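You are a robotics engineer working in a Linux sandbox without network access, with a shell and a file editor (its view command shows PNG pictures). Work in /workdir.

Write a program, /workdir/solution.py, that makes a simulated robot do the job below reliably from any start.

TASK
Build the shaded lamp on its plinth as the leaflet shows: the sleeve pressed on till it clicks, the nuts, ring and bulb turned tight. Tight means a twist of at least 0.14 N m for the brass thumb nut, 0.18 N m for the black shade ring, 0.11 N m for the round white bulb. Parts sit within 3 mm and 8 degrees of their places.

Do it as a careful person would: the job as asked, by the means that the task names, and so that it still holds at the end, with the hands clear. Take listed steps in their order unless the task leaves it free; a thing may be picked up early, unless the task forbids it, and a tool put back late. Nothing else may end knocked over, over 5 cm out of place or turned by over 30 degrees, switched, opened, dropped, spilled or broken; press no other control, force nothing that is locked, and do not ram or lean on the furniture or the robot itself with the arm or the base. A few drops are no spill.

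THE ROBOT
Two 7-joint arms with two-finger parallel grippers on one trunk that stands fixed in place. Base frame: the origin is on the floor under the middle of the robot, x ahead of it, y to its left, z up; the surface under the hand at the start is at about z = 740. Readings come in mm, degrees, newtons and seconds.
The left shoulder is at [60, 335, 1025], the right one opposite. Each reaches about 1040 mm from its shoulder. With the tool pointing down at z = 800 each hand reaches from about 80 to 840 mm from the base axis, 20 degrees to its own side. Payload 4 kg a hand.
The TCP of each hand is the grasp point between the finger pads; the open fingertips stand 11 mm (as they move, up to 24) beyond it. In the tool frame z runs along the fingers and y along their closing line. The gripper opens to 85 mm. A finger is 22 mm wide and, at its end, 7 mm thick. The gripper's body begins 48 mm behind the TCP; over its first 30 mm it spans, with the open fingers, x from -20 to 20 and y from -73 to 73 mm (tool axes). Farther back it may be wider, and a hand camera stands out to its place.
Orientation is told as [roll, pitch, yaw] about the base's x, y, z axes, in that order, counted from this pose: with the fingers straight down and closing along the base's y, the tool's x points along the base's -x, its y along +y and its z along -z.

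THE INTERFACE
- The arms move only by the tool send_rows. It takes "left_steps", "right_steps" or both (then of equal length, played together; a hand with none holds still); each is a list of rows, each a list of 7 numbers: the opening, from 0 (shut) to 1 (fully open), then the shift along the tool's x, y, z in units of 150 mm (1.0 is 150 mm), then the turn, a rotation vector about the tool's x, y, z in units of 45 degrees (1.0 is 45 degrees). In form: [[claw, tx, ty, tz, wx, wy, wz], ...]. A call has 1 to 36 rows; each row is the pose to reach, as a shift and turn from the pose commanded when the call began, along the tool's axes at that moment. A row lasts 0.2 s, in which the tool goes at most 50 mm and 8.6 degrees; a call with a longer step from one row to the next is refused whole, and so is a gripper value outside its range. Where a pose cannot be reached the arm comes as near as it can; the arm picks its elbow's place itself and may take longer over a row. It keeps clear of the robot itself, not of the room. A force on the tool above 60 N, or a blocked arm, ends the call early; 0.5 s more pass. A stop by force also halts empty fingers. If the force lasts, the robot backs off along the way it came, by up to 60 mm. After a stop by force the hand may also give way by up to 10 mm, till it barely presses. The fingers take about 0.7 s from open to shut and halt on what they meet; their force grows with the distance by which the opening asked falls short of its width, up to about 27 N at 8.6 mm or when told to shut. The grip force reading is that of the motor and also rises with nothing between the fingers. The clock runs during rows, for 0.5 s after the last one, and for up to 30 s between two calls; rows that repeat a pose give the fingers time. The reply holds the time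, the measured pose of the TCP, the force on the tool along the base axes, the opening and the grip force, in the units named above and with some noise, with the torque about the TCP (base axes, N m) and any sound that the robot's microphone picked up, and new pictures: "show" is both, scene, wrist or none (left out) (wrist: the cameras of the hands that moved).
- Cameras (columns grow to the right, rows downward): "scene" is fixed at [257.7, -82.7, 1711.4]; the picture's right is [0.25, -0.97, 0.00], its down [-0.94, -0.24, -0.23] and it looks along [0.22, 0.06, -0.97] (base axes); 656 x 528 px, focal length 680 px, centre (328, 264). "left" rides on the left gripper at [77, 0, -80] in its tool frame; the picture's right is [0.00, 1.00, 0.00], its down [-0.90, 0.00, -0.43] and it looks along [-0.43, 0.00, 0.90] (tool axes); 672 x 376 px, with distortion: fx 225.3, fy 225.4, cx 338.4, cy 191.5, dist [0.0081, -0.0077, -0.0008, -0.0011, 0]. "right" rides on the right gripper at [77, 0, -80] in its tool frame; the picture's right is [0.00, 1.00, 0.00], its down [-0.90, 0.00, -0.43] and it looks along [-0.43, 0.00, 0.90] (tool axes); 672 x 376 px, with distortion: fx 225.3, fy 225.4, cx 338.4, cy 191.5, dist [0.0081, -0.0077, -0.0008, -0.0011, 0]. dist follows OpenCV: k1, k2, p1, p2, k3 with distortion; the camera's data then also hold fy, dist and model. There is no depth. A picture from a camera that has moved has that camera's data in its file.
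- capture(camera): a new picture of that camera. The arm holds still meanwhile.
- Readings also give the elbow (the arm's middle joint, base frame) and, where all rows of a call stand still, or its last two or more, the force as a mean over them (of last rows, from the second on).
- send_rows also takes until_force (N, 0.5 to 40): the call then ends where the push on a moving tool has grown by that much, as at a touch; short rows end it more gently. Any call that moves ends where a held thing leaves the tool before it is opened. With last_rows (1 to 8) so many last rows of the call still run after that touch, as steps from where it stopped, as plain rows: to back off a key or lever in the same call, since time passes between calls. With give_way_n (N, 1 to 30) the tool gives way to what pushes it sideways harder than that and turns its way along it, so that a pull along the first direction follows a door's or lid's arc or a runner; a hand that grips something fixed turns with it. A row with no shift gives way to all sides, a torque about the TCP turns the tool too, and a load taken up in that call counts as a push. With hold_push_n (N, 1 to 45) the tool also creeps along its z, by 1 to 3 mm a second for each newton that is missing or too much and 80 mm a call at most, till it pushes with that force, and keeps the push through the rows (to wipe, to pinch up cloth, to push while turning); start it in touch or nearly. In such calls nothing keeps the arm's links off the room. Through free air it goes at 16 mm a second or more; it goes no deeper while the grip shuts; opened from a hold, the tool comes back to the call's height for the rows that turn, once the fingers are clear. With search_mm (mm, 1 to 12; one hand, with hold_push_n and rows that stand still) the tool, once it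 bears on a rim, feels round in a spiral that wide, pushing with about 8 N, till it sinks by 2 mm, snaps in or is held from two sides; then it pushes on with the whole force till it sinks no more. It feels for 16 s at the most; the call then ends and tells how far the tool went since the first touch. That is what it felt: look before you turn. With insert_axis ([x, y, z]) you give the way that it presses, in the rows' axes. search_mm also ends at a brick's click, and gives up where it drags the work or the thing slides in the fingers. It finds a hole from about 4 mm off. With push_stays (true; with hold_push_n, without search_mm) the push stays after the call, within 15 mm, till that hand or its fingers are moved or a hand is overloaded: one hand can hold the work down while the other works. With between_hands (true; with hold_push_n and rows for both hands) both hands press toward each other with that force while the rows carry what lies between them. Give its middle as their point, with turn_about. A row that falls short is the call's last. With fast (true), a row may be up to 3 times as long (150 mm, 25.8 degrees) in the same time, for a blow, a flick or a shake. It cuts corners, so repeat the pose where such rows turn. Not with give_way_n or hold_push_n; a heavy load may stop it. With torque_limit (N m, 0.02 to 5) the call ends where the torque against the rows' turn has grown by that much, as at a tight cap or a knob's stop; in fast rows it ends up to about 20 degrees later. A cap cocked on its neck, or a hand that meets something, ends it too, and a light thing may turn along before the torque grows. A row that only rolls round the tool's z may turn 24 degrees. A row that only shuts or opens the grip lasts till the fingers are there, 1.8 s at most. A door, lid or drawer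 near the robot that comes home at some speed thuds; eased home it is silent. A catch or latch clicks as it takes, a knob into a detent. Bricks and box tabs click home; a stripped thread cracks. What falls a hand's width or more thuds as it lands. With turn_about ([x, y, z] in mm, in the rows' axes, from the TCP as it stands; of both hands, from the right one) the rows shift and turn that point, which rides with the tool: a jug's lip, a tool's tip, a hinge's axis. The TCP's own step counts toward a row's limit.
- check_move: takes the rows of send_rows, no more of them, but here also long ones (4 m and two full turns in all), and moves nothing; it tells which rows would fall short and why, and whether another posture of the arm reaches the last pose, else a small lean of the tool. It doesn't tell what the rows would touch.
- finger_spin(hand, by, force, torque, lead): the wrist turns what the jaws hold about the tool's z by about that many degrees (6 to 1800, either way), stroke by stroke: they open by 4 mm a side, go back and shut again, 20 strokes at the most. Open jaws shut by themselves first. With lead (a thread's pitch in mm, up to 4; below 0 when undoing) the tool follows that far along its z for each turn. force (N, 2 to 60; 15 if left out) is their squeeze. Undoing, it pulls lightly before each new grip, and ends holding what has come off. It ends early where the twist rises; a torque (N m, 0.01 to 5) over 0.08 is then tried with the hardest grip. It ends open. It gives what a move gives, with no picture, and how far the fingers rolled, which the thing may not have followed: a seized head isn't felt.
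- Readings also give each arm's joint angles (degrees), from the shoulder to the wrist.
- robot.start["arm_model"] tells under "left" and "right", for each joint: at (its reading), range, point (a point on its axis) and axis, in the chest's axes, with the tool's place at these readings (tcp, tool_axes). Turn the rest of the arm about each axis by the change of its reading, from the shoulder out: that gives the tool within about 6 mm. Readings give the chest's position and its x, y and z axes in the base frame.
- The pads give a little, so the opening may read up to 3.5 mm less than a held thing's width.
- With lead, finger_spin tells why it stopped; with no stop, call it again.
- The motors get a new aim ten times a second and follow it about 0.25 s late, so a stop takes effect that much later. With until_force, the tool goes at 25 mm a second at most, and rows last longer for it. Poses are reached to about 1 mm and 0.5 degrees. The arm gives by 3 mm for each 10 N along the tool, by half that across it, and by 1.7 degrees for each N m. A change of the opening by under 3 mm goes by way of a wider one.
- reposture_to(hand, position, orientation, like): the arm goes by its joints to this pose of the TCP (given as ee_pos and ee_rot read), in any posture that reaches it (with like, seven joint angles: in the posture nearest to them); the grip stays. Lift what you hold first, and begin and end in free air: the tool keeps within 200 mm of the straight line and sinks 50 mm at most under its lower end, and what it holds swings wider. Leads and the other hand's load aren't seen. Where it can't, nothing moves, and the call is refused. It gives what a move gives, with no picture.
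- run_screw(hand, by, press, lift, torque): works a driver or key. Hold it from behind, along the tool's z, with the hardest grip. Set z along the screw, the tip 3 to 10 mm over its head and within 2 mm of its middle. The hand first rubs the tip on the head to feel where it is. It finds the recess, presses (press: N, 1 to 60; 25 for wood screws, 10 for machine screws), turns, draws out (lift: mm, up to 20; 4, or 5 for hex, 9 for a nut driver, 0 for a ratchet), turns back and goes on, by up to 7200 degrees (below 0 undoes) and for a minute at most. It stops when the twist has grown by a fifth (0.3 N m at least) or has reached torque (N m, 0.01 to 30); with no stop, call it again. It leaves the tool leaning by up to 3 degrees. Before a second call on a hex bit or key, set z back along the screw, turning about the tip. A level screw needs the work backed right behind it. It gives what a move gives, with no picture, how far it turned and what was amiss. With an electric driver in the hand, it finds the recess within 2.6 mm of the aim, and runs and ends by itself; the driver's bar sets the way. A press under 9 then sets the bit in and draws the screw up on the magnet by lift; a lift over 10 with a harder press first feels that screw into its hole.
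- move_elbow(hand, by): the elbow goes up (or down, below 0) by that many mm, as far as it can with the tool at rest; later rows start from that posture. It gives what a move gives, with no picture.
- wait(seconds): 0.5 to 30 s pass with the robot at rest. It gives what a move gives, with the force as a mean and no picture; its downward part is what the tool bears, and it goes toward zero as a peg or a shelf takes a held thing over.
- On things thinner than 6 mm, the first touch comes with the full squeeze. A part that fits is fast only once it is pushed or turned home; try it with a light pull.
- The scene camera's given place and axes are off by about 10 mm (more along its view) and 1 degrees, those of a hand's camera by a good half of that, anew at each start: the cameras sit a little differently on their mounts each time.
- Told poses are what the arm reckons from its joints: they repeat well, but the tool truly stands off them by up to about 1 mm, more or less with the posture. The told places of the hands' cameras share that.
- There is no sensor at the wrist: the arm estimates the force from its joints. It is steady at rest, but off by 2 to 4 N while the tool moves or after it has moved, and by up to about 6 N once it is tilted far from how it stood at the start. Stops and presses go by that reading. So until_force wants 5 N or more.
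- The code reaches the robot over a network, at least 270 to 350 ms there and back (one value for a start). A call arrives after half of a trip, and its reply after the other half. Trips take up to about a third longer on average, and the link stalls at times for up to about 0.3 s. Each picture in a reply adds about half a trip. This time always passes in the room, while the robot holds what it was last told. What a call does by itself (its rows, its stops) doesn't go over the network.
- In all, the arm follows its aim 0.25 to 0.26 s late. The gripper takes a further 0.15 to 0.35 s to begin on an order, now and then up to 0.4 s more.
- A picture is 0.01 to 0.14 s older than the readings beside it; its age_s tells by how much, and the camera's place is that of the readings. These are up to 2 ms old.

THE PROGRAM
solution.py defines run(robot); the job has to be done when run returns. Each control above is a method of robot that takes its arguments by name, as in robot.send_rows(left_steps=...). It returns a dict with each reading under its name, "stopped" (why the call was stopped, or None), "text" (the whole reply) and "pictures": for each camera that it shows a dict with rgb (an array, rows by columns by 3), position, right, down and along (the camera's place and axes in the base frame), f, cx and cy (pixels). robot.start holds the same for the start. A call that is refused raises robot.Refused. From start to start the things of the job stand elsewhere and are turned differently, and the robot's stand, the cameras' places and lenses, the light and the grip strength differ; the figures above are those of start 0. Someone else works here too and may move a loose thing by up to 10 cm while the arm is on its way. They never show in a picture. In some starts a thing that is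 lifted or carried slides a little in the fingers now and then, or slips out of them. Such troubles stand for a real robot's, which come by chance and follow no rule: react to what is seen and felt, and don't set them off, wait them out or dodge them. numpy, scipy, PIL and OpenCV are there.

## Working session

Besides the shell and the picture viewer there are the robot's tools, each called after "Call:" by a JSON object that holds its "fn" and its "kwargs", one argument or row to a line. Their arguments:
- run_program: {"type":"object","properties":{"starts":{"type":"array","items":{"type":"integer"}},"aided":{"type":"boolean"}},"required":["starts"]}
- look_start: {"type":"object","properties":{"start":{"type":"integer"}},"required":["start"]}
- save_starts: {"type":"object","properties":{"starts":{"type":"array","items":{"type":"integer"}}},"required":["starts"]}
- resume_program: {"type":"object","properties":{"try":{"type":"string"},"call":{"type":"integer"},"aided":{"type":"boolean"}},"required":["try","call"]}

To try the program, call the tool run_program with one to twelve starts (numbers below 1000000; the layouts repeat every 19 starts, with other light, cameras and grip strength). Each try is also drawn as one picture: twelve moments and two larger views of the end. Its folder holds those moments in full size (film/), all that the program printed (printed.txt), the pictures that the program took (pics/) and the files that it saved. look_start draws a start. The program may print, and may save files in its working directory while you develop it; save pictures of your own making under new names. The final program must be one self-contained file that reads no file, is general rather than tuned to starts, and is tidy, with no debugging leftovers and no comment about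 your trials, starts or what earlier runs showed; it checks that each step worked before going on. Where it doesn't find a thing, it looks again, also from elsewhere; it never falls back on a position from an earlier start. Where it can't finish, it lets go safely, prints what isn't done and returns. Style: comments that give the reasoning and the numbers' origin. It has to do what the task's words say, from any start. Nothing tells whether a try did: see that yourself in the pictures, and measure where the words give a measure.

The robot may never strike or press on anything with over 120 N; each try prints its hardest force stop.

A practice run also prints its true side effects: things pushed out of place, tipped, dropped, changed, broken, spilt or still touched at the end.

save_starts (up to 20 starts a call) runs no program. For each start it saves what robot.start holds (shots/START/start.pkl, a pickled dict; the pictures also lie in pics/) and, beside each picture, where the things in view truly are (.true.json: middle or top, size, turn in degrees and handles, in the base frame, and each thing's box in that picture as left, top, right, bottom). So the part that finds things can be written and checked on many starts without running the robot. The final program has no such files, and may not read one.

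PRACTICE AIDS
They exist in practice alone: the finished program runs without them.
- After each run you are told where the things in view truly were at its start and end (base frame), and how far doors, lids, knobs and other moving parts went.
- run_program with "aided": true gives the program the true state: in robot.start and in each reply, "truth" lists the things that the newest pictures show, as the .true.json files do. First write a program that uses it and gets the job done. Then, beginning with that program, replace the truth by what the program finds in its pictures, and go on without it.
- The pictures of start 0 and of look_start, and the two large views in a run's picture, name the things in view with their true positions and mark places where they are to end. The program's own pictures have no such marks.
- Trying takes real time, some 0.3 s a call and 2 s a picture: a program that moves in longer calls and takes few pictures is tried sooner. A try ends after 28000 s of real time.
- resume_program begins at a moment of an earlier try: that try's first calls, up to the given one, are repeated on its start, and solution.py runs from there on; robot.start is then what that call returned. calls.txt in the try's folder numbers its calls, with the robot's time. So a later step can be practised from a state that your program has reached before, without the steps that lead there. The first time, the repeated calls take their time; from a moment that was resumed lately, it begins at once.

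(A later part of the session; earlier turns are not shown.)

```bash
cd /workdir && cat dev/src/c_view.py; cat dev/hooks.py; cat dev/mk.sh; cat w/n1.py; cat dev/lib.py
```

```text
# ---------------------------------------------------------------- pictures

# Colours as ranges of redness, goldness and lightness: logarithms of ratios to the green mat
# in the same camera, which takes out that camera's cast and gain.
COLOURS = {'mat': ((-0.4, 0.08), (-0.1, 0.25), (-0.8, 0.4)),
           'wood': ((0.36, 0.8), (-0.15, 0.1), (-0.9, 0.0)),
           'brass': ((0.05, 0.9), (0.18, 2), (-2, 1.5)),
           'beige': ((0.15, 0.48), (-0.13, 2), (-0.8, 1.3)),
           'black': ((-0.1, 0.6), (-0.4, 0.1), (-5, -0.4)),
           'white': ((0.03, 0.5), (-0.35, 0.02), (0.15, 3))}


def lookup(image, uv, how=cv2.INTER_LINEAR):
    """The image's values at a two-dimensional array of points."""
    return cv2.remap(image, np.float32(uv), None, how)


class View:
    """One picture, freed of its distortion, with the place it was taken from."""

    CELL = 4        # pixels, the grid of the map of what blocks the sight

    def __init__(self, picture, mount=np.zeros(6)):
        self.f = np.array([picture['f'], picture.get('fy', picture['f'])])
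        self.centre = np.array([picture['cx'], picture['cy']])
        self.K = np.array([[self.f[0], 0, self.centre[0]], [0, self.f[1], self.centre[1]], [0, 0, 1]])
        self.size = picture['rgb'].shape[1::-1]
        source, _ = cv2.initUndistortRectifyMap(self.K, np.array(picture.get('dist', np.zeros(5)), float),
                                                None, self.K, self.size, cv2.CV_32FC2)
        self.rgb = cv2.remap(np.ascontiguousarray(picture['rgb']), source, None, cv2.INTER_CUBIC,
                             borderMode=cv2.BORDER_REPLICATE)
        axes = np.array([picture['right'], picture['down'], picture['along']], float).T
        self.told = Pose(picture['position'], Rotation.from_matrix(axes).as_matrix())
        self.remount(mount)
        self.free = np.full((self.size[1] // self.CELL, self.size[0] // self.CELL), 1e4, np.float32)
        self.free[[0, -1]] = self.free[:, [0, -1]] = 0
        self.mat, self.maps = None, {}

    def remount(self, mount):
        """Corrects the told place by a shift and a turn in the camera's own axes."""
        self.pose = self.told @ Pose(mount[:3], turn(mount[3:], 1))

    def project(self, points):
        q = np.float32(points - self.pose.p) @ np.float32(self.K @ self.pose.R.T).T
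        depth = np.maximum(q[..., 2], 1)
        return q[..., :2] / depth[..., None], depth

    def rays(self, uv):
        """Directions in the camera's axes, of depth 1."""
        return np.concatenate([(uv - self.centre) / self.f, np.ones_like(uv[..., :1])], -1)

    def block(self, corners):
        """Notes that the sight ends at the convex body with these corners."""
        uv, depth = self.project(corners)
        shadow = np.zeros(self.free.shape, np.uint8)
        cv2.fillConvexPoly(shadow, cv2.convexHull(np.int32(uv[depth > 5] / self.CELL)), 1)
        shadow = cv2.dilate(shadow, np.ones((3, 3), np.uint8)) > 0
        self.free[shadow] = np.minimum(self.free[shadow], np.median(depth) - 10)

    def cell(self, uv):
        index = (uv / self.CELL).astype(int)
        return index[..., 1].clip(0, self.free.shape[0] - 1), index[..., 0].clip(0, self.free.shape[1] - 1)

    def sees(self, uv, depth):
        return (depth > 20) & (depth < self.free[self.cell(uv)])

    def colour(self, name):
        """How well each pixel agrees with one of COLOURS, from 0 to 255."""
        if name not in self.maps:
            r, g, b = np.moveaxis(np.log((cv2.GaussianBlur(np.float32(self.rgb), None, 0.8) + 6) / (self.mat + 6)), 2, 0)
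            agreement = 255.0
            for value, (low, high), soft in zip((r - g, g - b - 0.55 * (r - g), (r + g + b) / 3),
                                                COLOURS[name], (0.1, 0.1, 0.3)):
                agreement = agreement * np.clip(np.minimum(value - low, high - value) / soft + 0.5, 0, 1)
            self.maps[name] = np.uint8(agreement)
        return self.maps[name]

    def rough_edges(self, uv, normal):
        """Like the second measure of edges(), but on a blurred picture, and quick."""
        if 'edges' not in self.maps:
            soft = cv2.GaussianBlur(np.float32(self.rgb), None, 1.2)
            gx, gy = (cv2.Sobel(soft, -1, dx, 1 - dx, scale=0.125) for dx in (1, 0))
            xx, yy, xy = (gx * gx).sum(2), (gy * gy).sum(2), (gx * gy).sum(2)
            doubled = np.dstack([xx - yy, 2 * xy]) / (xx + yy + (2.5 + 0.01 * soft.sum(2)) ** 2)[..., None]
            self.maps['edges'] = np.int16(1000 * doubled)
        m, x, y = lookup(self.maps['edges'], uv), normal[..., 0], normal[..., 1]
        return (m[..., 0] * (x * x - y * y) + m[..., 1] * 2 * x * y) / 1000

    def edges(self, uv, normal):
        """By how much the colour changes faster across an edge than along it: as it is, and
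        scaled to level off at 1 for clear edges, whatever their contrast."""
        if 'fine' not in self.maps:
            self.maps['fine'] = cv2.GaussianBlur(np.int16(self.rgb) * 16, None, 0.6)
        a, b, c, d = (np.float32(lookup(self.maps['fine'], uv + 0.5 * way, cv2.INTER_CUBIC)) / 16
                      for way in (normal, -normal, normal[..., ::-1] * [1, -1], normal[..., ::-1] * [-1, 1]))
        across, along = ((a - b) ** 2).sum(-1), ((c - d) ** 2).sum(-1)
        faint = 3.2 + 0.013 * c.sum(-1)     # the grain, which grows with the brightness
        return across - along, (across - along) / (across + along + faint ** 2)

    def across(self, points, ways):
        """Where edge points fall in the picture, whether they are in sight, and the edge's normal."""
        uv, depth = self.project(points)
        along = unit(self.project(points + 0.5 * ways)[0] - uv)
        return uv, self.sees(uv, depth), np.stack([-along[..., 1], along[..., 0]], -1)


def calibrate(views):
    """The camera's error on its mount: the one that makes the rays to each spot, seen in two of
    the pictures, meet. Returns it and those spots, or None if too few were matched."""
    sift = cv2.SIFT_create(contrastThreshold=0.012, enable_precise_upscale=True)
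    spots = []
    for view in views:
        keys, marks = sift.detectAndCompute(cv2.cvtColor(view.rgb, cv2.COLOR_RGB2GRAY), None)
        uv = np.array([k.pt for k in keys])
        use = (np.array([k.size for k in keys]) < 10) & view.sees(uv, 150)
        spots.append((unit(view.rays(uv[use])), np.sqrt(marks / marks.sum(1, keepdims=True))[use]))
    pairs, rays = [], []
    for i, a in enumerate(views):
        for j, b in enumerate(views[:i]):
            alike = spots[i][1] @ spots[j][1].T
            best, top = alike.argmax(1), np.sort(alike, 1)[:, -2:]
            sure = (alike.argmax(0)[best] == np.arange(len(best))) & (1 - top[:, 1] < 0.64 * (1 - top[:, 0]))
            ra, rb = spots[i][0][sure], spots[j][0][best[sure]]
            wa, wb, base = ra @ a.told.R.T, rb @ b.told.R.T, b.told.p - a.told.p
            square = np.cross(wa, wb)
            size = (square ** 2).sum(1) + 1e-9
            ta, tb = ((np.cross(base, w) * square).sum(1) / size for w in (wb, wa))
            near = (abs(square @ base) < 25 * np.sqrt(size)) & (np.minimum(ta, tb) > 120) & (np.maximum(ta, tb) < 700)
            pairs += [(i, j)] * near.sum()
            rays.append(np.stack([ra[near], rb[near]], 1))
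    if len(pairs) < 150:
        return None
    pairs, rays = np.array(pairs), np.vstack(rays)

    def sights(mount):
        for view in views:
            view.remount(mount)
        axes, places = np.array([v.pose.R for v in views]), np.array([v.pose.p for v in views])
        return *np.einsum('npij,npj->pni', axes[pairs], rays), places[pairs[:, 0]], places[pairs[:, 1]]

    def misses(mount):
        wa, wb, a, b = sights(mount)
        spread = (np.cross(b - a, wa) ** 2 + np.cross(b - a, wb) ** 2).sum(1)
        return (np.cross(wa, wb) * (b - a)).sum(1) / np.sqrt(spread) * views[0].f[0]

    mount = np.zeros(6)
    for pixels in (3, 1, 0.4):
        mount = least_squares(misses, mount, loss='cauchy', f_scale=pixels).x
    wa, wb, a, b = sights(mount)
    square = np.cross(wa, wb)
    size = (square ** 2).sum(1) + 1e-9
    points = a + wa * ((np.cross(b - a, wb) * square).sum(1) / size)[:, None]
    return mount, points[(abs(misses(mount)) < 0.7) & (size > 0.15 ** 2)]


# ---------------------------------------------------------------- fitting a shape to pictures

def visible_outline(shape, pose, view, covers):
    """The rows of the shape's outline that are hidden neither by itself nor by the covers."""
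    rows = shape.outline(pose.inverse()(view.pose.p))
    for cover in covers:
        into = cover.pose.inverse()
        points, eye = (into @ pose)(rows[:, :3]), into(view.pose.p)
        off = np.linalg.norm(np.cross(cover.shape.middle - points, unit(eye - points)), axis=1)
        doubtful = np.flatnonzero(off < cover.shape.size)
        rows = np.delete(rows, doubtful[~cover.shape.in_sight(points[doubtful], eye)], 0)
    return rows


def fit(shape, pose, views, shift=(5, 5, 5), twist=(10, 10, 10), reach=4.0, covers=(), axes=np.eye(3)):
    """Moves the shape until its outline lies on the pictures' edges. shift (mm) and twist
    (degrees) say how far off the given pose may be, along and about these axes; reach is
    how far, in pixels, edges are first looked for. Returns the pose, the share of the outline
    that lies on an edge, and how much outline was in sight (about 1 for each 2 mm)."""
    both = np.kron(np.eye(2), axes)
    stiffness = both / np.r_[shift, np.radians(twist)] ** 2 @ both.T
    moved, share, amount = np.zeros(6), 0.0, 0.0
    for pixels in [reach, reach] + list(np.geomspace(reach, 1.5, 4)) + [1.5]:
        steps = np.arange(-math.ceil(2 * pixels) - 1, math.ceil(2 * pixels) + 2) / 2
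        middle = pose(shape.middle)
        H, g, share, amount = stiffness.copy(), -stiffness @ moved, 0.0, 0.0
        for view in views:
            rows = visible_outline(shape, pose, view, covers)
            points = pose(rows[:, :3])
            uv, seen, normal = view.across(points, rows[:, 3:6] @ pose.R.T)
            if seen.sum() < 5:
                continue
            points, uv, normal, weight = points[seen], uv[seen], normal[seen], rows[seen, 6]
            raw, clear = view.edges(uv[:, None] + normal[:, None] * steps[:, None], normal[:, None])
            raw = np.sqrt(np.maximum(raw, 0))
            before, here, after = raw[:, :-2], raw[:, 1:-1], raw[:, 2:]
            appeal = ((here >= before) & (here > after)) * here ** 0.5 * np.exp(-(steps[1:-1] / pixels) ** 2)
            pick = np.arange(len(uv)), appeal.argmax(1)
            bend = np.minimum(before[pick] - 2 * here[pick] + after[pick], -1e-6)
            off = steps[1:-1][pick[1]] + np.clip(0.25 * (before[pick] - after[pick]) / bend, -0.25, 0.25)
            trust = weight * (appeal[pick] > 0) * np.maximum(clear[:, 1:-1][pick], 0)
            share += trust @ np.exp(-(off / 0.9) ** 2)
            amount += weight.sum()
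            # Pixels across the edge for each mm that a point moves. Neighbouring points err
            # together, so each counts as good to 1 pixel only.
            q = (points - view.pose.p) @ view.pose.R
            slope = normal * view.f / q[:, 2:]
            slope = np.c_[slope, -(slope * q[:, :2]).sum(1) / q[:, 2]] @ view.pose.R.T
            J = np.c_[slope, np.cross(points - middle, slope)]
            trust /= 1 + (off / (0.4 * pixels)) ** 2
            H += (J.T * trust) @ J
            g += (J.T * trust) @ off
        step = np.linalg.solve(H, g)
        moved += step
        R = Rotation.from_rotvec(step[3:]).as_matrix() @ pose.R
        pose = Pose(middle + step[:3] - R @ shape.middle, R)
    return pose, share / max(amount, 1), amount


def best_fit(shape, pose, offsets, *how):
    """The best of several fits, for a pose that may be off by more than its edges are apart."""
    return max((fit(shape, pose.shifted(offset), *how) for offset in offsets), key=lambda f: f[1])


# ======== development hooks
import zlib, builtins, time, os, traceback, pickle, resource
_log = open('log.txt', 'w'); _T0 = time.time(); _J = [None]
def L(*a): builtins.print('%4.0f/%4.0f' % (_J[0].link.reading['time'] if _J[0] else 0, time.time() - _T0), *a, file=_log, flush=True)
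def print(*a): L('##', *a); (str(a[0]).startswith(('The lamp', 'Stopped', 'The hands')) and builtins.print(*[str(x)[:110] for x in a]))
def r1(x): return np.round(x, 1).tolist()
_KEY = {'plinth': 'lamp plinth', 'holder': 'porcelain', 'thumb nut': 'thumb nut', 'insert': 'contact insert', 'sleeve': 'sleeve', 'shade': 'enamel', 'shade ring': 'shade ring', 'bulb': 'white bulb'}
_TR = {}
def vs(part, pose):
    if pose is None: return 'NONE'
    c = pose(part.shape.height / 2 * UP); s = f'{r1(c)} tilt {pose.tilt:.0f}'
    T = [t for t in _TR.get('now', []) if _KEY[part.name] in t['name']]
    if T:
        t = min(T, key=lambda t: np.linalg.norm(c - t['centre'])); s += f" | err {r1(c - t['centre'])} true tilt {t['tilt']}"
    return s
_call = Link.__call__; _N = [0]; _JF = [5]
def call(self, control, **kw):
    try: r = _call(self, control, **kw)
    except Trouble as t: L('  REFUSED', t); raise
    _N[0] += 1
    if r.get('truth'): _TR['now'] = r['truth']
    side = kw.get('hand') or kw.get('camera') or ('left' if 'left_steps' in kw else 'right' if 'right_steps' in kw else _J[0].arm.side)
    ex = [x[:170] for x in r['text'].split('\n') if not x.startswith(('left_', 'right_', 'time', 'chest', 'left joints', 'right joints', 'every row', 'stopped'))]
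    if control == 'check_move':
        if ex: L('   check', ex)
    elif control == 'capture': L('   pic', side)
    else:
        g = self.reading; rows = kw.get(side + '_steps', [])
        L(f'   {_N[0]} {side[0].upper()} {control if control != "send_rows" else len(rows)}', 'f%d' % kw['until_force'] if 'until_force' in kw else '', g[side + '_ee_pos'], g[side + '_ee_rot'], 'F', g[side + '_ft_force'], 'Tz', g[side + '_torque'][2], 'w', g[side + '_grip_width'], g[side + '_finger_force'], 'j', np.round(g[side + '_joint angles']).astype(int).tolist()[_JF[0]:], (r['stopped'] or '').replace('the force on the tool changed by as much as was asked', 'TOUCH').replace('the commanded pose', 'cmd')[11:110], ex or '')
    return r
Link.__call__ = call
_send = Arm.send
def send(self, rows, *a, **o):
    told = self.aim @ Pose(np.multiply(rows[-1][1:4], 150), turn(rows[-1][4:], 45))
    r = _send(self, rows, *a, **o); _E.append(self.pose.p - told.p)
    if not r and np.linalg.norm(_E[-1]) > 1.5: L('      off', r1(_E[-1]))
    return r
_E = []; Arm.send = send
_fit = fit; _F = [None]
def fit(shape, pose, views, *a, **k):
    r = _fit(shape, pose, views, *a, **k); _F[0] = r; _F.append(r); del _F[1:-6]; return r
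_locate = locate
def locate(part, views, bench, others, places, was=None):
    t = time.time(); p = _locate(part, views, bench, others, places, was)
    L('  locate', part.name, places.shape[:2], vs(part, p), '%.1fs' % (time.time() - t)); return p
def hook(name, before=None, after=None):
    f = getattr(Job, name)
    def g(self, *a, **k):
        L(' >', name, *[x.name for x in a if isinstance(x, Part)])
        s = before(self, *a) if before else None
        try: r = f(self, *a, **k)
        except Trouble as t: L(' !', name, t); raise
        if after: L(' <', name, after(self, r, s, *a))
        return r
    setattr(Job, name, g)
hook('survey', after=lambda j, r, s: f'board {r1(j.bench.board.p)} mounts {[r1(a.mount) for a in j.arms]} plinth {r1(j.plinth.pose.p)}')
hook('plan', after=lambda j, p, s, part, *a: p and f'{p.arm.side} final {p.final} lean {angle(p.grasp.axis, -UP):.0f} grasp {r1(p.grasp.p)} open {p.opening:.0f} picktilt {angle((p.start @ p.grasp).axis, -UP):.0f} posture {r1(p.arm.posture(p.start @ p.grasp))} -> {r1(p.goal.p)} tilt {p.goal.tilt:.0f} posture {r1(p.arm.posture(p.goal @ p.hold))}')
hook('find_lamp', before=lambda j, part, *a: j.base_of(part).pose, after=lambda j, r, s, part, *a: f'{j.base_of(part).name} moved {r1(j.base_of(part).pose.p - s.p)} {s.gap(j.base_of(part).pose)[1]:.2f}deg share {_F[0][1]:.2f} n {_F[0][2]:.0f} ' + vs(j.base_of(part), j.base_of(part).pose))
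hook('see_held', before=lambda j, v: j.arm.in_hand, after=lambda j, r, s, v: f'moved {r1(j.arm.in_hand(j.arm.held.shape.middle) - s(j.arm.held.shape.middle))} {angle(s.axis, j.arm.in_hand.axis):.1f}deg shares {[round(float(f[1]), 2) for f in _F[-4:]]} ' + vs(j.arm.held, j.arm.pose @ j.arm.in_hand))
hook('inspect', after=lambda j, r, s, part: f'left {r if r is None else round(float(r), 1)} shares {[round(float(f[1]), 2) for f in _F[-3:]]} ' + vs(part, part.pose))
hook('screw', after=lambda j, r, s, part, *a: f'tight {part.tight} left {part.left:.1f}')
hook('find_axis', after=lambda j, r, s, part: f'{np.round(r, 2)} was {r1(part.pose.p)} z {_F[0][0].p[2]:.1f} share {_F[0][1]:.2f} ' + vs(part, _F[0][0]))
_tw = Arm.twist; _TW = []
def twist(self):
    _TW.append(_tw(self))
    if len(_TW) % 2 == 0: L('  PROOF', round(_TW[-2] - _TW[-1], 2), self.link.clicked)
    return _TW[-1]
Arm.twist = twist
for _n in ("make_room", "take_off", "pick_up", 'put_on', 'set_down', 'recover', 'look_round', 'click_home', 'straighten'): hook(_n)
def _state(j):
    P = lambda p: None if p is None else (p.p, p.R)
    return dict(board=P(j.bench.board), maps=zlib.compress(pickle.dumps((j.bench.elsewhere, j.bench.barred))), things=[(P(t.pose), t.placed, t.home, t.left, t.tight) for t in [j.plinth] + j.parts], arm=j.arms.index(j.arm),
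                arms=[(a.mount, a.mat, P(a.aim), a.opening, a.strength) for a in j.arms], clicked=j.link.clicked, n=_N[0])
def _load(j, f):
    s = pickle.load(open(f, 'rb')); P = lambda p: None if p is None else Pose(*p); b = P(s['board']); _N[0] = s['n']
    j.bench = Bench(b)
    if 'maps' in s: j.bench.elsewhere, j.bench.barred = pickle.loads(zlib.decompress(s['maps']))
    for t, (p, *r) in zip([j.plinth] + j.parts, s['things']): t.pose = P(p); t.placed, t.home, t.left, t.tight = r
    for a, (m, mat, aim, o, st) in zip(j.arms, s['arms']): a.mount, a.mat, a.aim, a.opening, a.strength = m, mat, P(aim), o, st
    j.arm, j.link.clicked = j.arms[s['arm']], s['clicked']
_mount = Job.mount
def mount(self, part):
    pickle.dump(_state(self), open(f'state_{_N[0]}.pkl', 'wb')); L('=== mount', part.name, 'at call', _N[0]); _mount(self, part)
Job.mount = mount
_init = Job.__init__
def init(self, robot): _init(self, robot); _J[0] = self
Job.__init__ = init
_run = run
def run(robot):
    try: _run(robot)
    except Exception: L(traceback.format_exc()); builtins.print(traceback.format_exc()[-600:])
    L('aim error median', np.median(np.abs(_E), 0).round(2))
_find = Job.find
def find(self, part, views):
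    if views and _TR.get('now') and (part.pose is None or part.pose.tilt > 3 or any(_KEY[part.name] in t['name'] and (t['tilt'] > 3 or np.linalg.norm(part.pose(part.shape.height / 2 * UP) - t['centre']) > 6 and part.shape is not NUT) for t in _TR['now']) or part.shape in (NUT, INSERT)):
        V = [dict(rgb=cv2.imencode('.png', v.rgb)[1], f=v.f, centre=v.centre, K=v.K, size=v.size, pose=(v.pose.p, v.pose.R), free=v.free, mat=v.mat) for v in views]
        pickle.dump(dict(state=_state(self), part=self.parts.index(part), views=V, truth=_TR['now']), open(f'find_{_N[0]}.pkl', 'wb'))
    return _find(self, part, views)
Job.find = find
#!/bin/bash
# mk.sh [extra files]: solution.py = sources + extras
cd /workdir; cat dev/src/*.py "$@" > solution.py; python -c "import ast;ast.parse(open('solution.py').read())" && wc -l solution.py
exec(open('/workdir/dev/lib.py').read())
ims=[]
for f in sys.argv[2:]:
    j,part,V,T=loadfind(f'runs/{sys.argv[1]}/find_{f}.pkl'); was=part.pose; part.pose=None
    p=locate(part,V,j.bench,j.things(),j.places(was(part.shape.middle),130),was); print(f,p and (j.bench.board.inverse()(p(part.shape.middle)).round(1),(p.axis@j.bench.board.R).round(2)),err(part,p,T))
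    ims+=[draw(v,[(part.shape,p)],p(part.shape.middle),45,330) for v in V[:3]]
sheet(ims,3)
import sys,json,glob,os,pickle,time
exec(''.join(open(f).read() for f in sorted(glob.glob('/workdir/dev/src/*.py'))))
def loadpic(f):
    d=json.load(open(f.replace('.png','.json'))); d['rgb']=cv2.imread(f)[:,:,::-1].copy(); return d
CAM=Pose([77,0,-80],np.array([[0,1,0],[-0.9024,0,-0.4309],[-0.4309,0,0.9024]]).T)
def mkview(f,mount=np.zeros(6),w=85):
    v=View(loadpic(f),mount); v.file=f; v.tool=v.told@CAM.inverse(); v.w=w
    return v
def getviews(run,side,cal=slice(1,8)):
    V=[mkview(f) for f in sorted(glob.glob(f'/workdir/runs/{run}/pics/*_{side}.png'))]
    cf=f'/workdir/w/cal_{run}_{side}.npy'
    if os.path.exists(cf): m=np.load(cf)
    else:
        m=calibrate(V[cal])[0]; np.save(cf,m)
    for v in V: v.remount(m); blockhand(v)
    return V,m
def draw(v,items,c,half,out=300,gamma=0.8):
    uv,d=v.project(np.array(c,float)); s=out/(2*half*225/d)
    M=np.array([[-s,0,out/2+s*uv[0]],[0,-s,out/2+s*uv[1]]])
    im=cv2.warpAffine(np.ascontiguousarray((255*(v.rgb/255.)**gamma).astype(np.uint8)[:,:,::-1]),M,(out,out),flags=cv2.INTER_CUBIC)
    for shape,pose in items:
        rows=shape.outline(pose.inverse()(v.pose.p)); p,d=v.project(pose(rows[:,:3])); ok=v.sees(p,d)
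        for q,o in zip(p@M[:,:2].T+M[:,2],ok): cv2.circle(im,(int(q[0]*16),int(q[1]*16)),14,(255,0,255) if o else (255,128,0),-1,cv2.LINE_AA,4)
    return im
def sheet(ims,n,f='/workdir/w/a.png'):
    ims=list(ims)+[np.zeros_like(ims[0])]*(-len(ims)%n)
    cv2.imwrite(f,np.vstack([np.hstack(ims[i:i+n]) for i in range(0,len(ims),n)]))
SH={'thumb nut':NUT,'contact insert':INSERT,'sleeve':SLEEVE,'shade ring':RING,'white bulb':BULB,'porcelain':HOLDER,'enamel':SHADE}
def truth(st):
    T={}
    for f in glob.glob(f'/workdir/shots/{st%19}/pics/*.true.json'):
        j=json.load(open(f))
        for x in j if isinstance(j,list) else j['things']: T[(x['name'],tuple(x['centre']))]=x
    T=list(T.values())
    b=[t for t in T if t['name']=='shaded lamp work board'][0]
    B=Pose([*b['centre'][:2],752],turn(UP,b['yaw']+90))
    return T,B

def blockhand(v,w=85):
    for slab in hand_slabs(w)[:5]: v.block(v.tool(slab.reshape(-1,3)))
def views(run,lo,hi,w=40):
    s=pickle.load(open(sorted(glob.glob(f'/workdir/runs/{run}/state_*.pkl'))[0],'rb')); out=[]
    for f in sorted(glob.glob(f'/workdir/runs/{run}/pics/*.png')):
        n,side=os.path.basename(f)[:-4].split('_')
        if side!='scene' and lo<=int(n)<=hi:
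            m,mat=s['arms'][side=='right'][:2]; v=mkview(f,m); v.mat=mat; blockhand(v,w); out.append(v)
    return out
def loadstate(run,n=None):
    fs=sorted(glob.glob(f'/workdir/runs/{run}/state_*.pkl'),key=lambda f:int(f.split('_')[-1][:-4]))
    s=pickle.load(open(fs[0] if n is None else f'/workdir/runs/{run}/state_{n}.pkl','rb')); P=lambda p:None if p is None else Pose(*p); b=P(s['board'])
    j=Job.__new__(Job); j.parts=kit(); j.plinth=Part('plinth',PLINTH,'wood',(0,0,0),0,None,home=True); j.arm=type('A',(),{'held':None})
    j.bench=mkbench(b,s)
    for t,(p,*r) in zip([j.plinth]+j.parts,s['things']): t.pose=P(p); t.placed,t.home,t.left,t.tight=r
    return j
def rate(part,pose,V,j):
    shape=part.shape; others=j.things(part); middle=pose(shape.middle)
    near=sorted((v for v in V if v.sees(*v.project(middle))),key=lambda v:np.linalg.norm(v.pose.p-middle))[:6]
    pose,share,amount=fit(shape,pose,near,(3,3,1),reach=3,covers=[o for o in others if o.shape is not PLINTH])
    sc,col,_=likeness(part,pose(shape.middle)[None],pose.R[None],V); gap=j.bench.support(others)(pose(shape.rims))
    return f'{pose(shape.middle).round(1)} tilt {pose.tilt:.0f} score {sc[0]:.2f} col {col[0]:.2f} share {share:.2f} amount {amount/max(len(near),1):.0f} n {len(near)} gap {gap:.1f}'
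def at(part,c,axis): R=swing(UP,unit(np.array(axis,float))); return Pose(np.array(c)-R@part.shape.middle,R)
def loadfind(f):
    d=pickle.load(open(f,'rb')); s=d['state']; P=lambda p:None if p is None else Pose(*p); b=P(s['board'])
    j=Job.__new__(Job); j.parts=kit(); j.plinth=Part('plinth',PLINTH,'wood',(0,0,0),0,None,home=True); j.arm=type('A',(),{'held':None})
    j.bench=mkbench(b,s)
    for t,(p,*r) in zip([j.plinth]+j.parts,s['things']): t.pose=P(p); t.placed,t.home,t.left,t.tight=r
    V=[]
    for x in d['views']:
        v=View.__new__(View); v.__dict__.update(x); v.rgb=cv2.imdecode(x['rgb'],1); v.pose=Pose(*x['pose']); v.maps={}; V.append(v)
    return j,j.parts[d['part']],V,d['truth']
KEY={'plinth': 'lamp plinth', 'holder': 'porcelain', 'thumb nut': 'thumb nut', 'insert': 'contact insert', 'sleeve': 'sleeve', 'shade': 'enamel', 'shade ring': 'shade ring', 'bulb': 'white bulb'}
def err(part,pose,T):
    T=[t for t in T if KEY[part.name] in t['name']]
    if pose is None or not T: return None
    c=pose(part.shape.height/2*UP); t=min(T,key=lambda t:np.linalg.norm(c-t['centre']))
    return np.linalg.norm(c-t['centre']),pose.tilt,t['tilt']

def mkbench(b,s,V=()):
    import zlib
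    if 'maps' in s:
        B=Bench(b); B.elsewhere,B.barred=pickle.loads(zlib.decompress(s['maps'])); return B
    if not V: return Bench(b)
    y=np.linspace(-100,100,40); return Bench(b,b(np.c_[s['foot'][0]+s['foot'][1]*y+50*math.tan(math.radians(36)),y,0*y+50]),V)
def picat(run,t0,t1):
    """picture files taken between these robot times, from the log's order"""
    L=[l for l in open(f'/workdir/runs/{run}/log.txt') if ' pic ' in l]
    F=[f for f in sorted(glob.glob(f'/workdir/runs/{run}/pics/*.png'),key=lambda f:int(os.path.basename(f).split('_')[0])) if not os.path.basename(f).startswith('000')]
    assert len(L)==len(F),(len(L),len(F))
    return [int(os.path.basename(f).split('_')[0]) for l,f in zip(L,F) if t0<=int(l.split('/')[0])<=t1]
```

```bash
cd /workdir && python w/n1.py 048_start212 263 280 316; cat dev/lg.sh; W=230 dev/lg.sh 048_start212 | grep -v check | grep -v " pic " | sed -n '/=== mount thumb nut at call 230/,$p' | head -150
```

```text
263 (array([19. , 85. , 23.2]), array([-0.53,  0.02,  0.85])) (np.float64(3.8335951810361277), 31.714330691821203, 31)
280 (array([11.5, 88.1, 23.8]), array([-1.  ,  0.02, -0.05])) (np.float64(2.0299946672902145), 92.85497268021496, 90)
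316 (array([10.8, 82.5, 23.9]), array([-0.97,  0.16,  0.17])) (np.float64(2.6883332019963064), 80.0047296589754, 90)
#!/bin/bash
# lg.sh RUN_startS [from_time to_time]: short log (no moves) or full log between robot times
f=/workdir/runs/$1/log.txt
if [ -z "$2" ]; then grep -v -E '^ *[0-9]+/ *[0-9]+ +([0-9]+ [LR] |pic|> (plan|find_lamp|see_held|look_round|inspect|put_on|screw))' $f | sed -E 's/^ *([0-9]+)\/ *[0-9]+ +/\1 /; s/, /,/g; s/true tilt/tt/' | cut -c1-${W:-200}
else awk -F/ -v a=$2 -v b=$3 '$1+0>=a && $1+0<=b' $f | grep -v -E ' pic |> (plan|find_lamp|see_held)' | sed -E 's/^ *([0-9]+)\/ *[0-9]+ +/\1 /; s/, /,/g; s/true tilt/tt/; s/hand\): //' | cut -c1-${W:-260}; fi
451 === mount thumb nut at call 230
451 > pick_up thumb nut
451 < plan left final True lean 0 grasp [4.0,0.0,29.0] open 40 picktilt 0 posture [-41.3,47.3,-37.3,502.8] -> [525.7,105.8,780.3] tilt 0 posture [-54.9,52.7,-42.8,527.0]
460 locate thumb nut (87,87) [526.7,159.9,758.0] tilt 0 | err [-0.3,0.9,0.0] tt 0 1.1s
460 < plan left final True lean 0 grasp [4.0,0.0,29.0] open 40 picktilt 0 posture [-41.3,47.2,-37.1,501.6] -> [525.7,105.8,780.3] tilt 0 posture [-54.9,52.7,-42.8,527.0]
471 ! put_on stopped in row 8 (left hand): the held thing left the tool; the commanded pose is now the measured one
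471 ## The thumb nut is not on yet: stopped in row 8 (left hand): the held thing left the tool; the commanded pose is now the measured one.
471 > recover
473 > straighten
480 === mount thumb nut at call 246
480 > pick_up thumb nut
480 < plan left final True lean 0 grasp [0.0,0.0,29.0] open 40 picktilt 0 posture [-93.5,49.4,-39.7,469.0] -> [525.7,105.8,780.3] tilt 0 posture [-69.6,52.8,-42.9,527.7]
484 off [-1.3,-0.5,-0.8]
487 locate thumb nut (87,87) [494.7,143.1,761.4] tilt 32 | err [-0.3,0.1,1.4] tt 31 0.8s
495 < plan right final False lean 10 grasp [-11.9,0.0,29.3] open 30 picktilt 30 posture [-27.8,71.2,-28.1,628.2] -> [434.7,-25.4,752.0] tilt 0 posture [-29.1,61.1,-52.2,554.2]
507 locate thumb nut (87,87) [493.7,144.6,763.2] tilt 32 | err [-1.3,1.6,3.2] tt 31 0.6s
507 < plan right final False lean 0 grasp [-8.0,0.0,31.0] open 30 picktilt 32 posture [-23.6,55.9,-14.1,558.0] -> [434.7,-25.4,752.0] tilt 0 posture [-9.3,46.9,-37.0,498.2]
521 off [1.6,-0.0,1.7]
524 ! pick_up the fingers closed to 0.0 mm on the thumb nut
524 ## The thumb nut is not on yet: the fingers closed to 0.0 mm on the thumb nut.
524 > recover
525 > straighten
535 === mount thumb nut at call 272
535 > pick_up thumb nut
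535 < plan right final False lean 10 grasp [-11.9,0.0,29.3] open 40 picktilt 28 posture [-38.5,67.0,-27.8,616.1] -> [434.7,-25.4,752.0] tilt 0 posture [-29.1,61.1,-52.2,554.2]
549 off [0.7,-0.5,-2.4]
552 off [0.6,-1.9,-2.4]
554 off [0.1,-2.1,-1.0]
554 locate thumb nut (87,87) [486.2,147.7,763.9] tilt 93 | err [0.2,0.7,1.9] tt 90 0.5s
554 locate shade ring (87,87) NONE 0.7s
564 < plan left final False lean 90 grasp [-23.0,0.0,8.0] open 30 picktilt 30 posture [-11.5,21.7,-21.0,415.4] -> [434.7,-31.4,762.5] tilt 90 posture [-20.8,49.9,-40.0,523.5]
574 locate thumb nut (87,87) [485.4,147.9,763.6] tilt 85 | err [-0.6,0.9,1.6] tt 90 0.6s
582 < plan right final False lean 60 grasp [-23.9,0.0,12.6] open 30 picktilt 38 posture [-71.8,94.5,-32.5,703.6] -> [433.4,-24.6,759.8] tilt 15 posture [21.6,73.8,-13.4,464.4]
593 locate thumb nut (87,87) [486.1,147.2,763.3] tilt 89 | err [0.1,0.2,1.3] tt 90 0.6s
603 < plan left final False lean 90 grasp [-23.0,0.0,8.0] open 30 picktilt 30 posture [-6.5,27.8,-27.2,435.5] -> [434.7,-31.4,762.5] tilt 90 posture [-20.8,49.9,-40.0,523.5]
612 off [0.8,1.2,3.5]
615 off [1.9,1.9,8.4]
617 ! pick_up the fingers closed to 16.6 mm on the thumb nut
617 ## The thumb nut is not on yet: the fingers closed to 16.6 mm on the thumb nut.
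617 > recover
618 > straighten
627 === mount thumb nut at call 308
627 > pick_up thumb nut
627 < plan left final False lean 90 grasp [-23.0,0.0,8.0] open 30 picktilt 30 posture [-6.5,27.8,-27.2,435.5] -> [434.7,-31.4,762.5] tilt 90 posture [-20.8,49.9,-40.0,523.5]
640 locate thumb nut (87,87) [485.6,142.1,764.0] tilt 80 | err [-1.4,1.1,2.0] tt 90 0.8s
640 < plan None
651 off [0.8,1.2,0.4]
655 locate thumb nut (87,87) [486.0,140.9,762.0] tilt 87 | err [-1.0,-0.1,0.0] tt 90 0.5s
655 < plan None
655 ! pick_up neither hand can get at the thumb nut
655 ## The thumb nut is not on yet: neither hand can get at the thumb nut.
655 > recover
655 > straighten
673 > make_room thumb nut
673 > pick_up insert
673 < plan left final False lean 0 grasp [0.0,0.0,34.1] open 46 picktilt 0 posture [-66.6,37.0,-26.0,387.9] -> [434.7,-30.4,752.0] tilt 0 posture [-80.7,50.5,-40.6,528.4]
681 locate insert (87,87) [400.9,164.3,761.0] tilt 0 | err [-0.1,0.3,0.0] tt 0 1.7s
681 < plan left final False lean 0 grasp [0.0,0.0,34.1] open 46 picktilt 0 posture [-66.6,37.0,-26.0,388.1] -> [434.7,-30.4,752.0] tilt 0 posture [-80.7,50.5,-40.6,528.4]
691 > set_down
694 < see_held moved [0.0,-0.0,0.3] 0.0deg shares [0.68,0.25,0.21,0.69] [435.2,-30.9,780.0] tilt 0 | err [0.2,0.1,-0.0] tt 0
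698 off [0.7,0.4,1.5]
701 === mount thumb nut at call 342
701 > pick_up thumb nut
701 < plan None
714 locate thumb nut (87,87) [486.9,141.0,763.5] tilt 92 | err [-0.1,0.0,1.5] tt 90 0.5s
714 < plan None
714 ! pick_up neither hand can get at the thumb nut
714 ## The thumb nut is not on yet: neither hand can get at the thumb nut.
714 > recover
714 > straighten
726 > make_room thumb nut
726 > pick_up bulb
726 < plan left final False lean 0 grasp [0.0,0.0,66.2] open 62 picktilt 0 posture [-78.7,42.6,-32.8,410.2] -> [524.8,199.7,752.1] tilt 0 posture [-77.0,50.3,-40.6,495.1]
734 locate bulb (87,87) [381.9,103.2,791.3] tilt 0 | err [-0.1,0.2,0.3] tt 0 1.9s
734 < plan left final False lean 0 grasp [0.0,0.0,66.2] open 62 picktilt 0 posture [-78.7,42.6,-32.8,410.1] -> [524.8,199.7,752.1] tilt 0 posture [-77.0,50.3,-40.6,495.1]
743 > set_down
746 < see_held moved [0.0,-0.1,-0.4] 0.0deg shares [0.57,0.24,0.34,0.51] [525.2,199.8,812.3] tilt 0 | err [0.2,-0.2,0.3] tt 0
753 === mount thumb nut at call 368
753 > pick_up thumb nut
753 < plan None
766 locate thumb nut (87,87) NONE 0.3s
784 locate thumb nut (137,192) [486.9,141.1,763.0] tilt 90 | err [-0.1,0.1,1.0] tt 90 0.9s
784 < plan None
797 locate thumb nut (87,87) [485.1,140.4,764.4] tilt 88 | err [-1.9,-0.6,2.4] tt 90 0.7s
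797 < plan None
797 ! pick_up neither hand can get at the thumb nut
797 ## The thumb nut is not on yet: neither hand can get at the thumb nut.
797 > recover
797 > straighten
816 > make_room thumb nut
816 > pick_up sleeve
821 < plan right final False lean 0 grasp [0.0,0.0,46.0] open 57 picktilt 21 posture [-7.8,58.1,-28.2,558.3] -> [419.8,129.6,752.1] tilt 0 posture [-12.2,59.4,-48.9,593.3]
828 off [-1.1,-0.4,-1.1]
832 locate sleeve (87,87) [332.6,196.1,766.2] tilt 22 | err [0.6,-0.9,0.2] tt 20 0.8s
832 < plan right final False lean 0 grasp [0.0,0.0,46.0] open 57 picktilt 22 posture [-13.6,62.0,-30.1,570.9] -> [419.8,129.6,752.1] tilt 0 posture [-12.2,59.4,-48.9,593.3]
840 > set_down
843 < see_held moved [-0.1,-0.6,0.7] 0.0deg shares [0.48,0.26,0.29,0.35] [418.9,129.7,791.9] tilt 0 | err [-0.1,-0.3,0.9] tt 4
847 off [0.1,0.5,2.3]
849 off [0.1,0.3,2.2]
850 === mount thumb nut at call 415
850 > pick_up thumb nut
850 < plan None
863 locate thumb nut (87,87) [488.2,140.0,764.4] tilt 90 | err [1.2,-1.0,2.4] tt 90 0.7s
863 < plan None
863 ! pick_up neither hand can get at the thumb nut
863 ## The thumb nut is not on yet: neither hand can get at the thumb nut.
863 > recover
863 > straighten
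880 > make_room thumb nut
880 > pick_up shade ring
880 < plan right final False lean 0 grasp [0.0,0.0,26.2] open 73 picktilt 0 posture [70.9,44.5,-34.4,479.8] -> [439.8,214.6,752.0] tilt 0 posture [81.8,69.8,-57.3,670.9]
886 off [-1.2,-1.0,0.2]
890 locate shade ring (87,87) [378.5,18.2,758.2] tilt 0 | err [0.5,-0.8,0.2] tt 0 1.0s
890 < plan right final False lean 0 grasp [0.0,0.0,26.2] open 73 picktilt 0 posture [71.0,44.5,-34.4,479.6] -> [439.8,214.6,752.0] tilt 0 posture [81.8,69.8,-57.3,670.9]
900 > set_down
903 < see_held moved [-0.0,-0.4,-0.9] 0.0deg shares [0.57,0.28,0.29,0.56] [438.6,214.0,779.1] tilt 0 | err [0.6,-1.0,1.1] tt 0
910 === mount thumb nut at call 441
910 > pick_up thumb nut
910 < plan None
922 locate thumb nut (87,87) [488.6,140.1,763.7] tilt 101 | err [1.6,-0.9,1.7] tt 90 0.6s
922 < plan None
922 ! pick_up neither hand can get at the thumb nut
922 ## The thumb nut is not on yet: neither hand can get at the thumb nut.
922 ## Stopped: 8 tries at the thumb nut failed. Not done: thumb nut,insert,sleeve,shade,shade ring,bulb
922 > recover
922 > straighten
938 aim error median [0.28 0.24 0.34]
```

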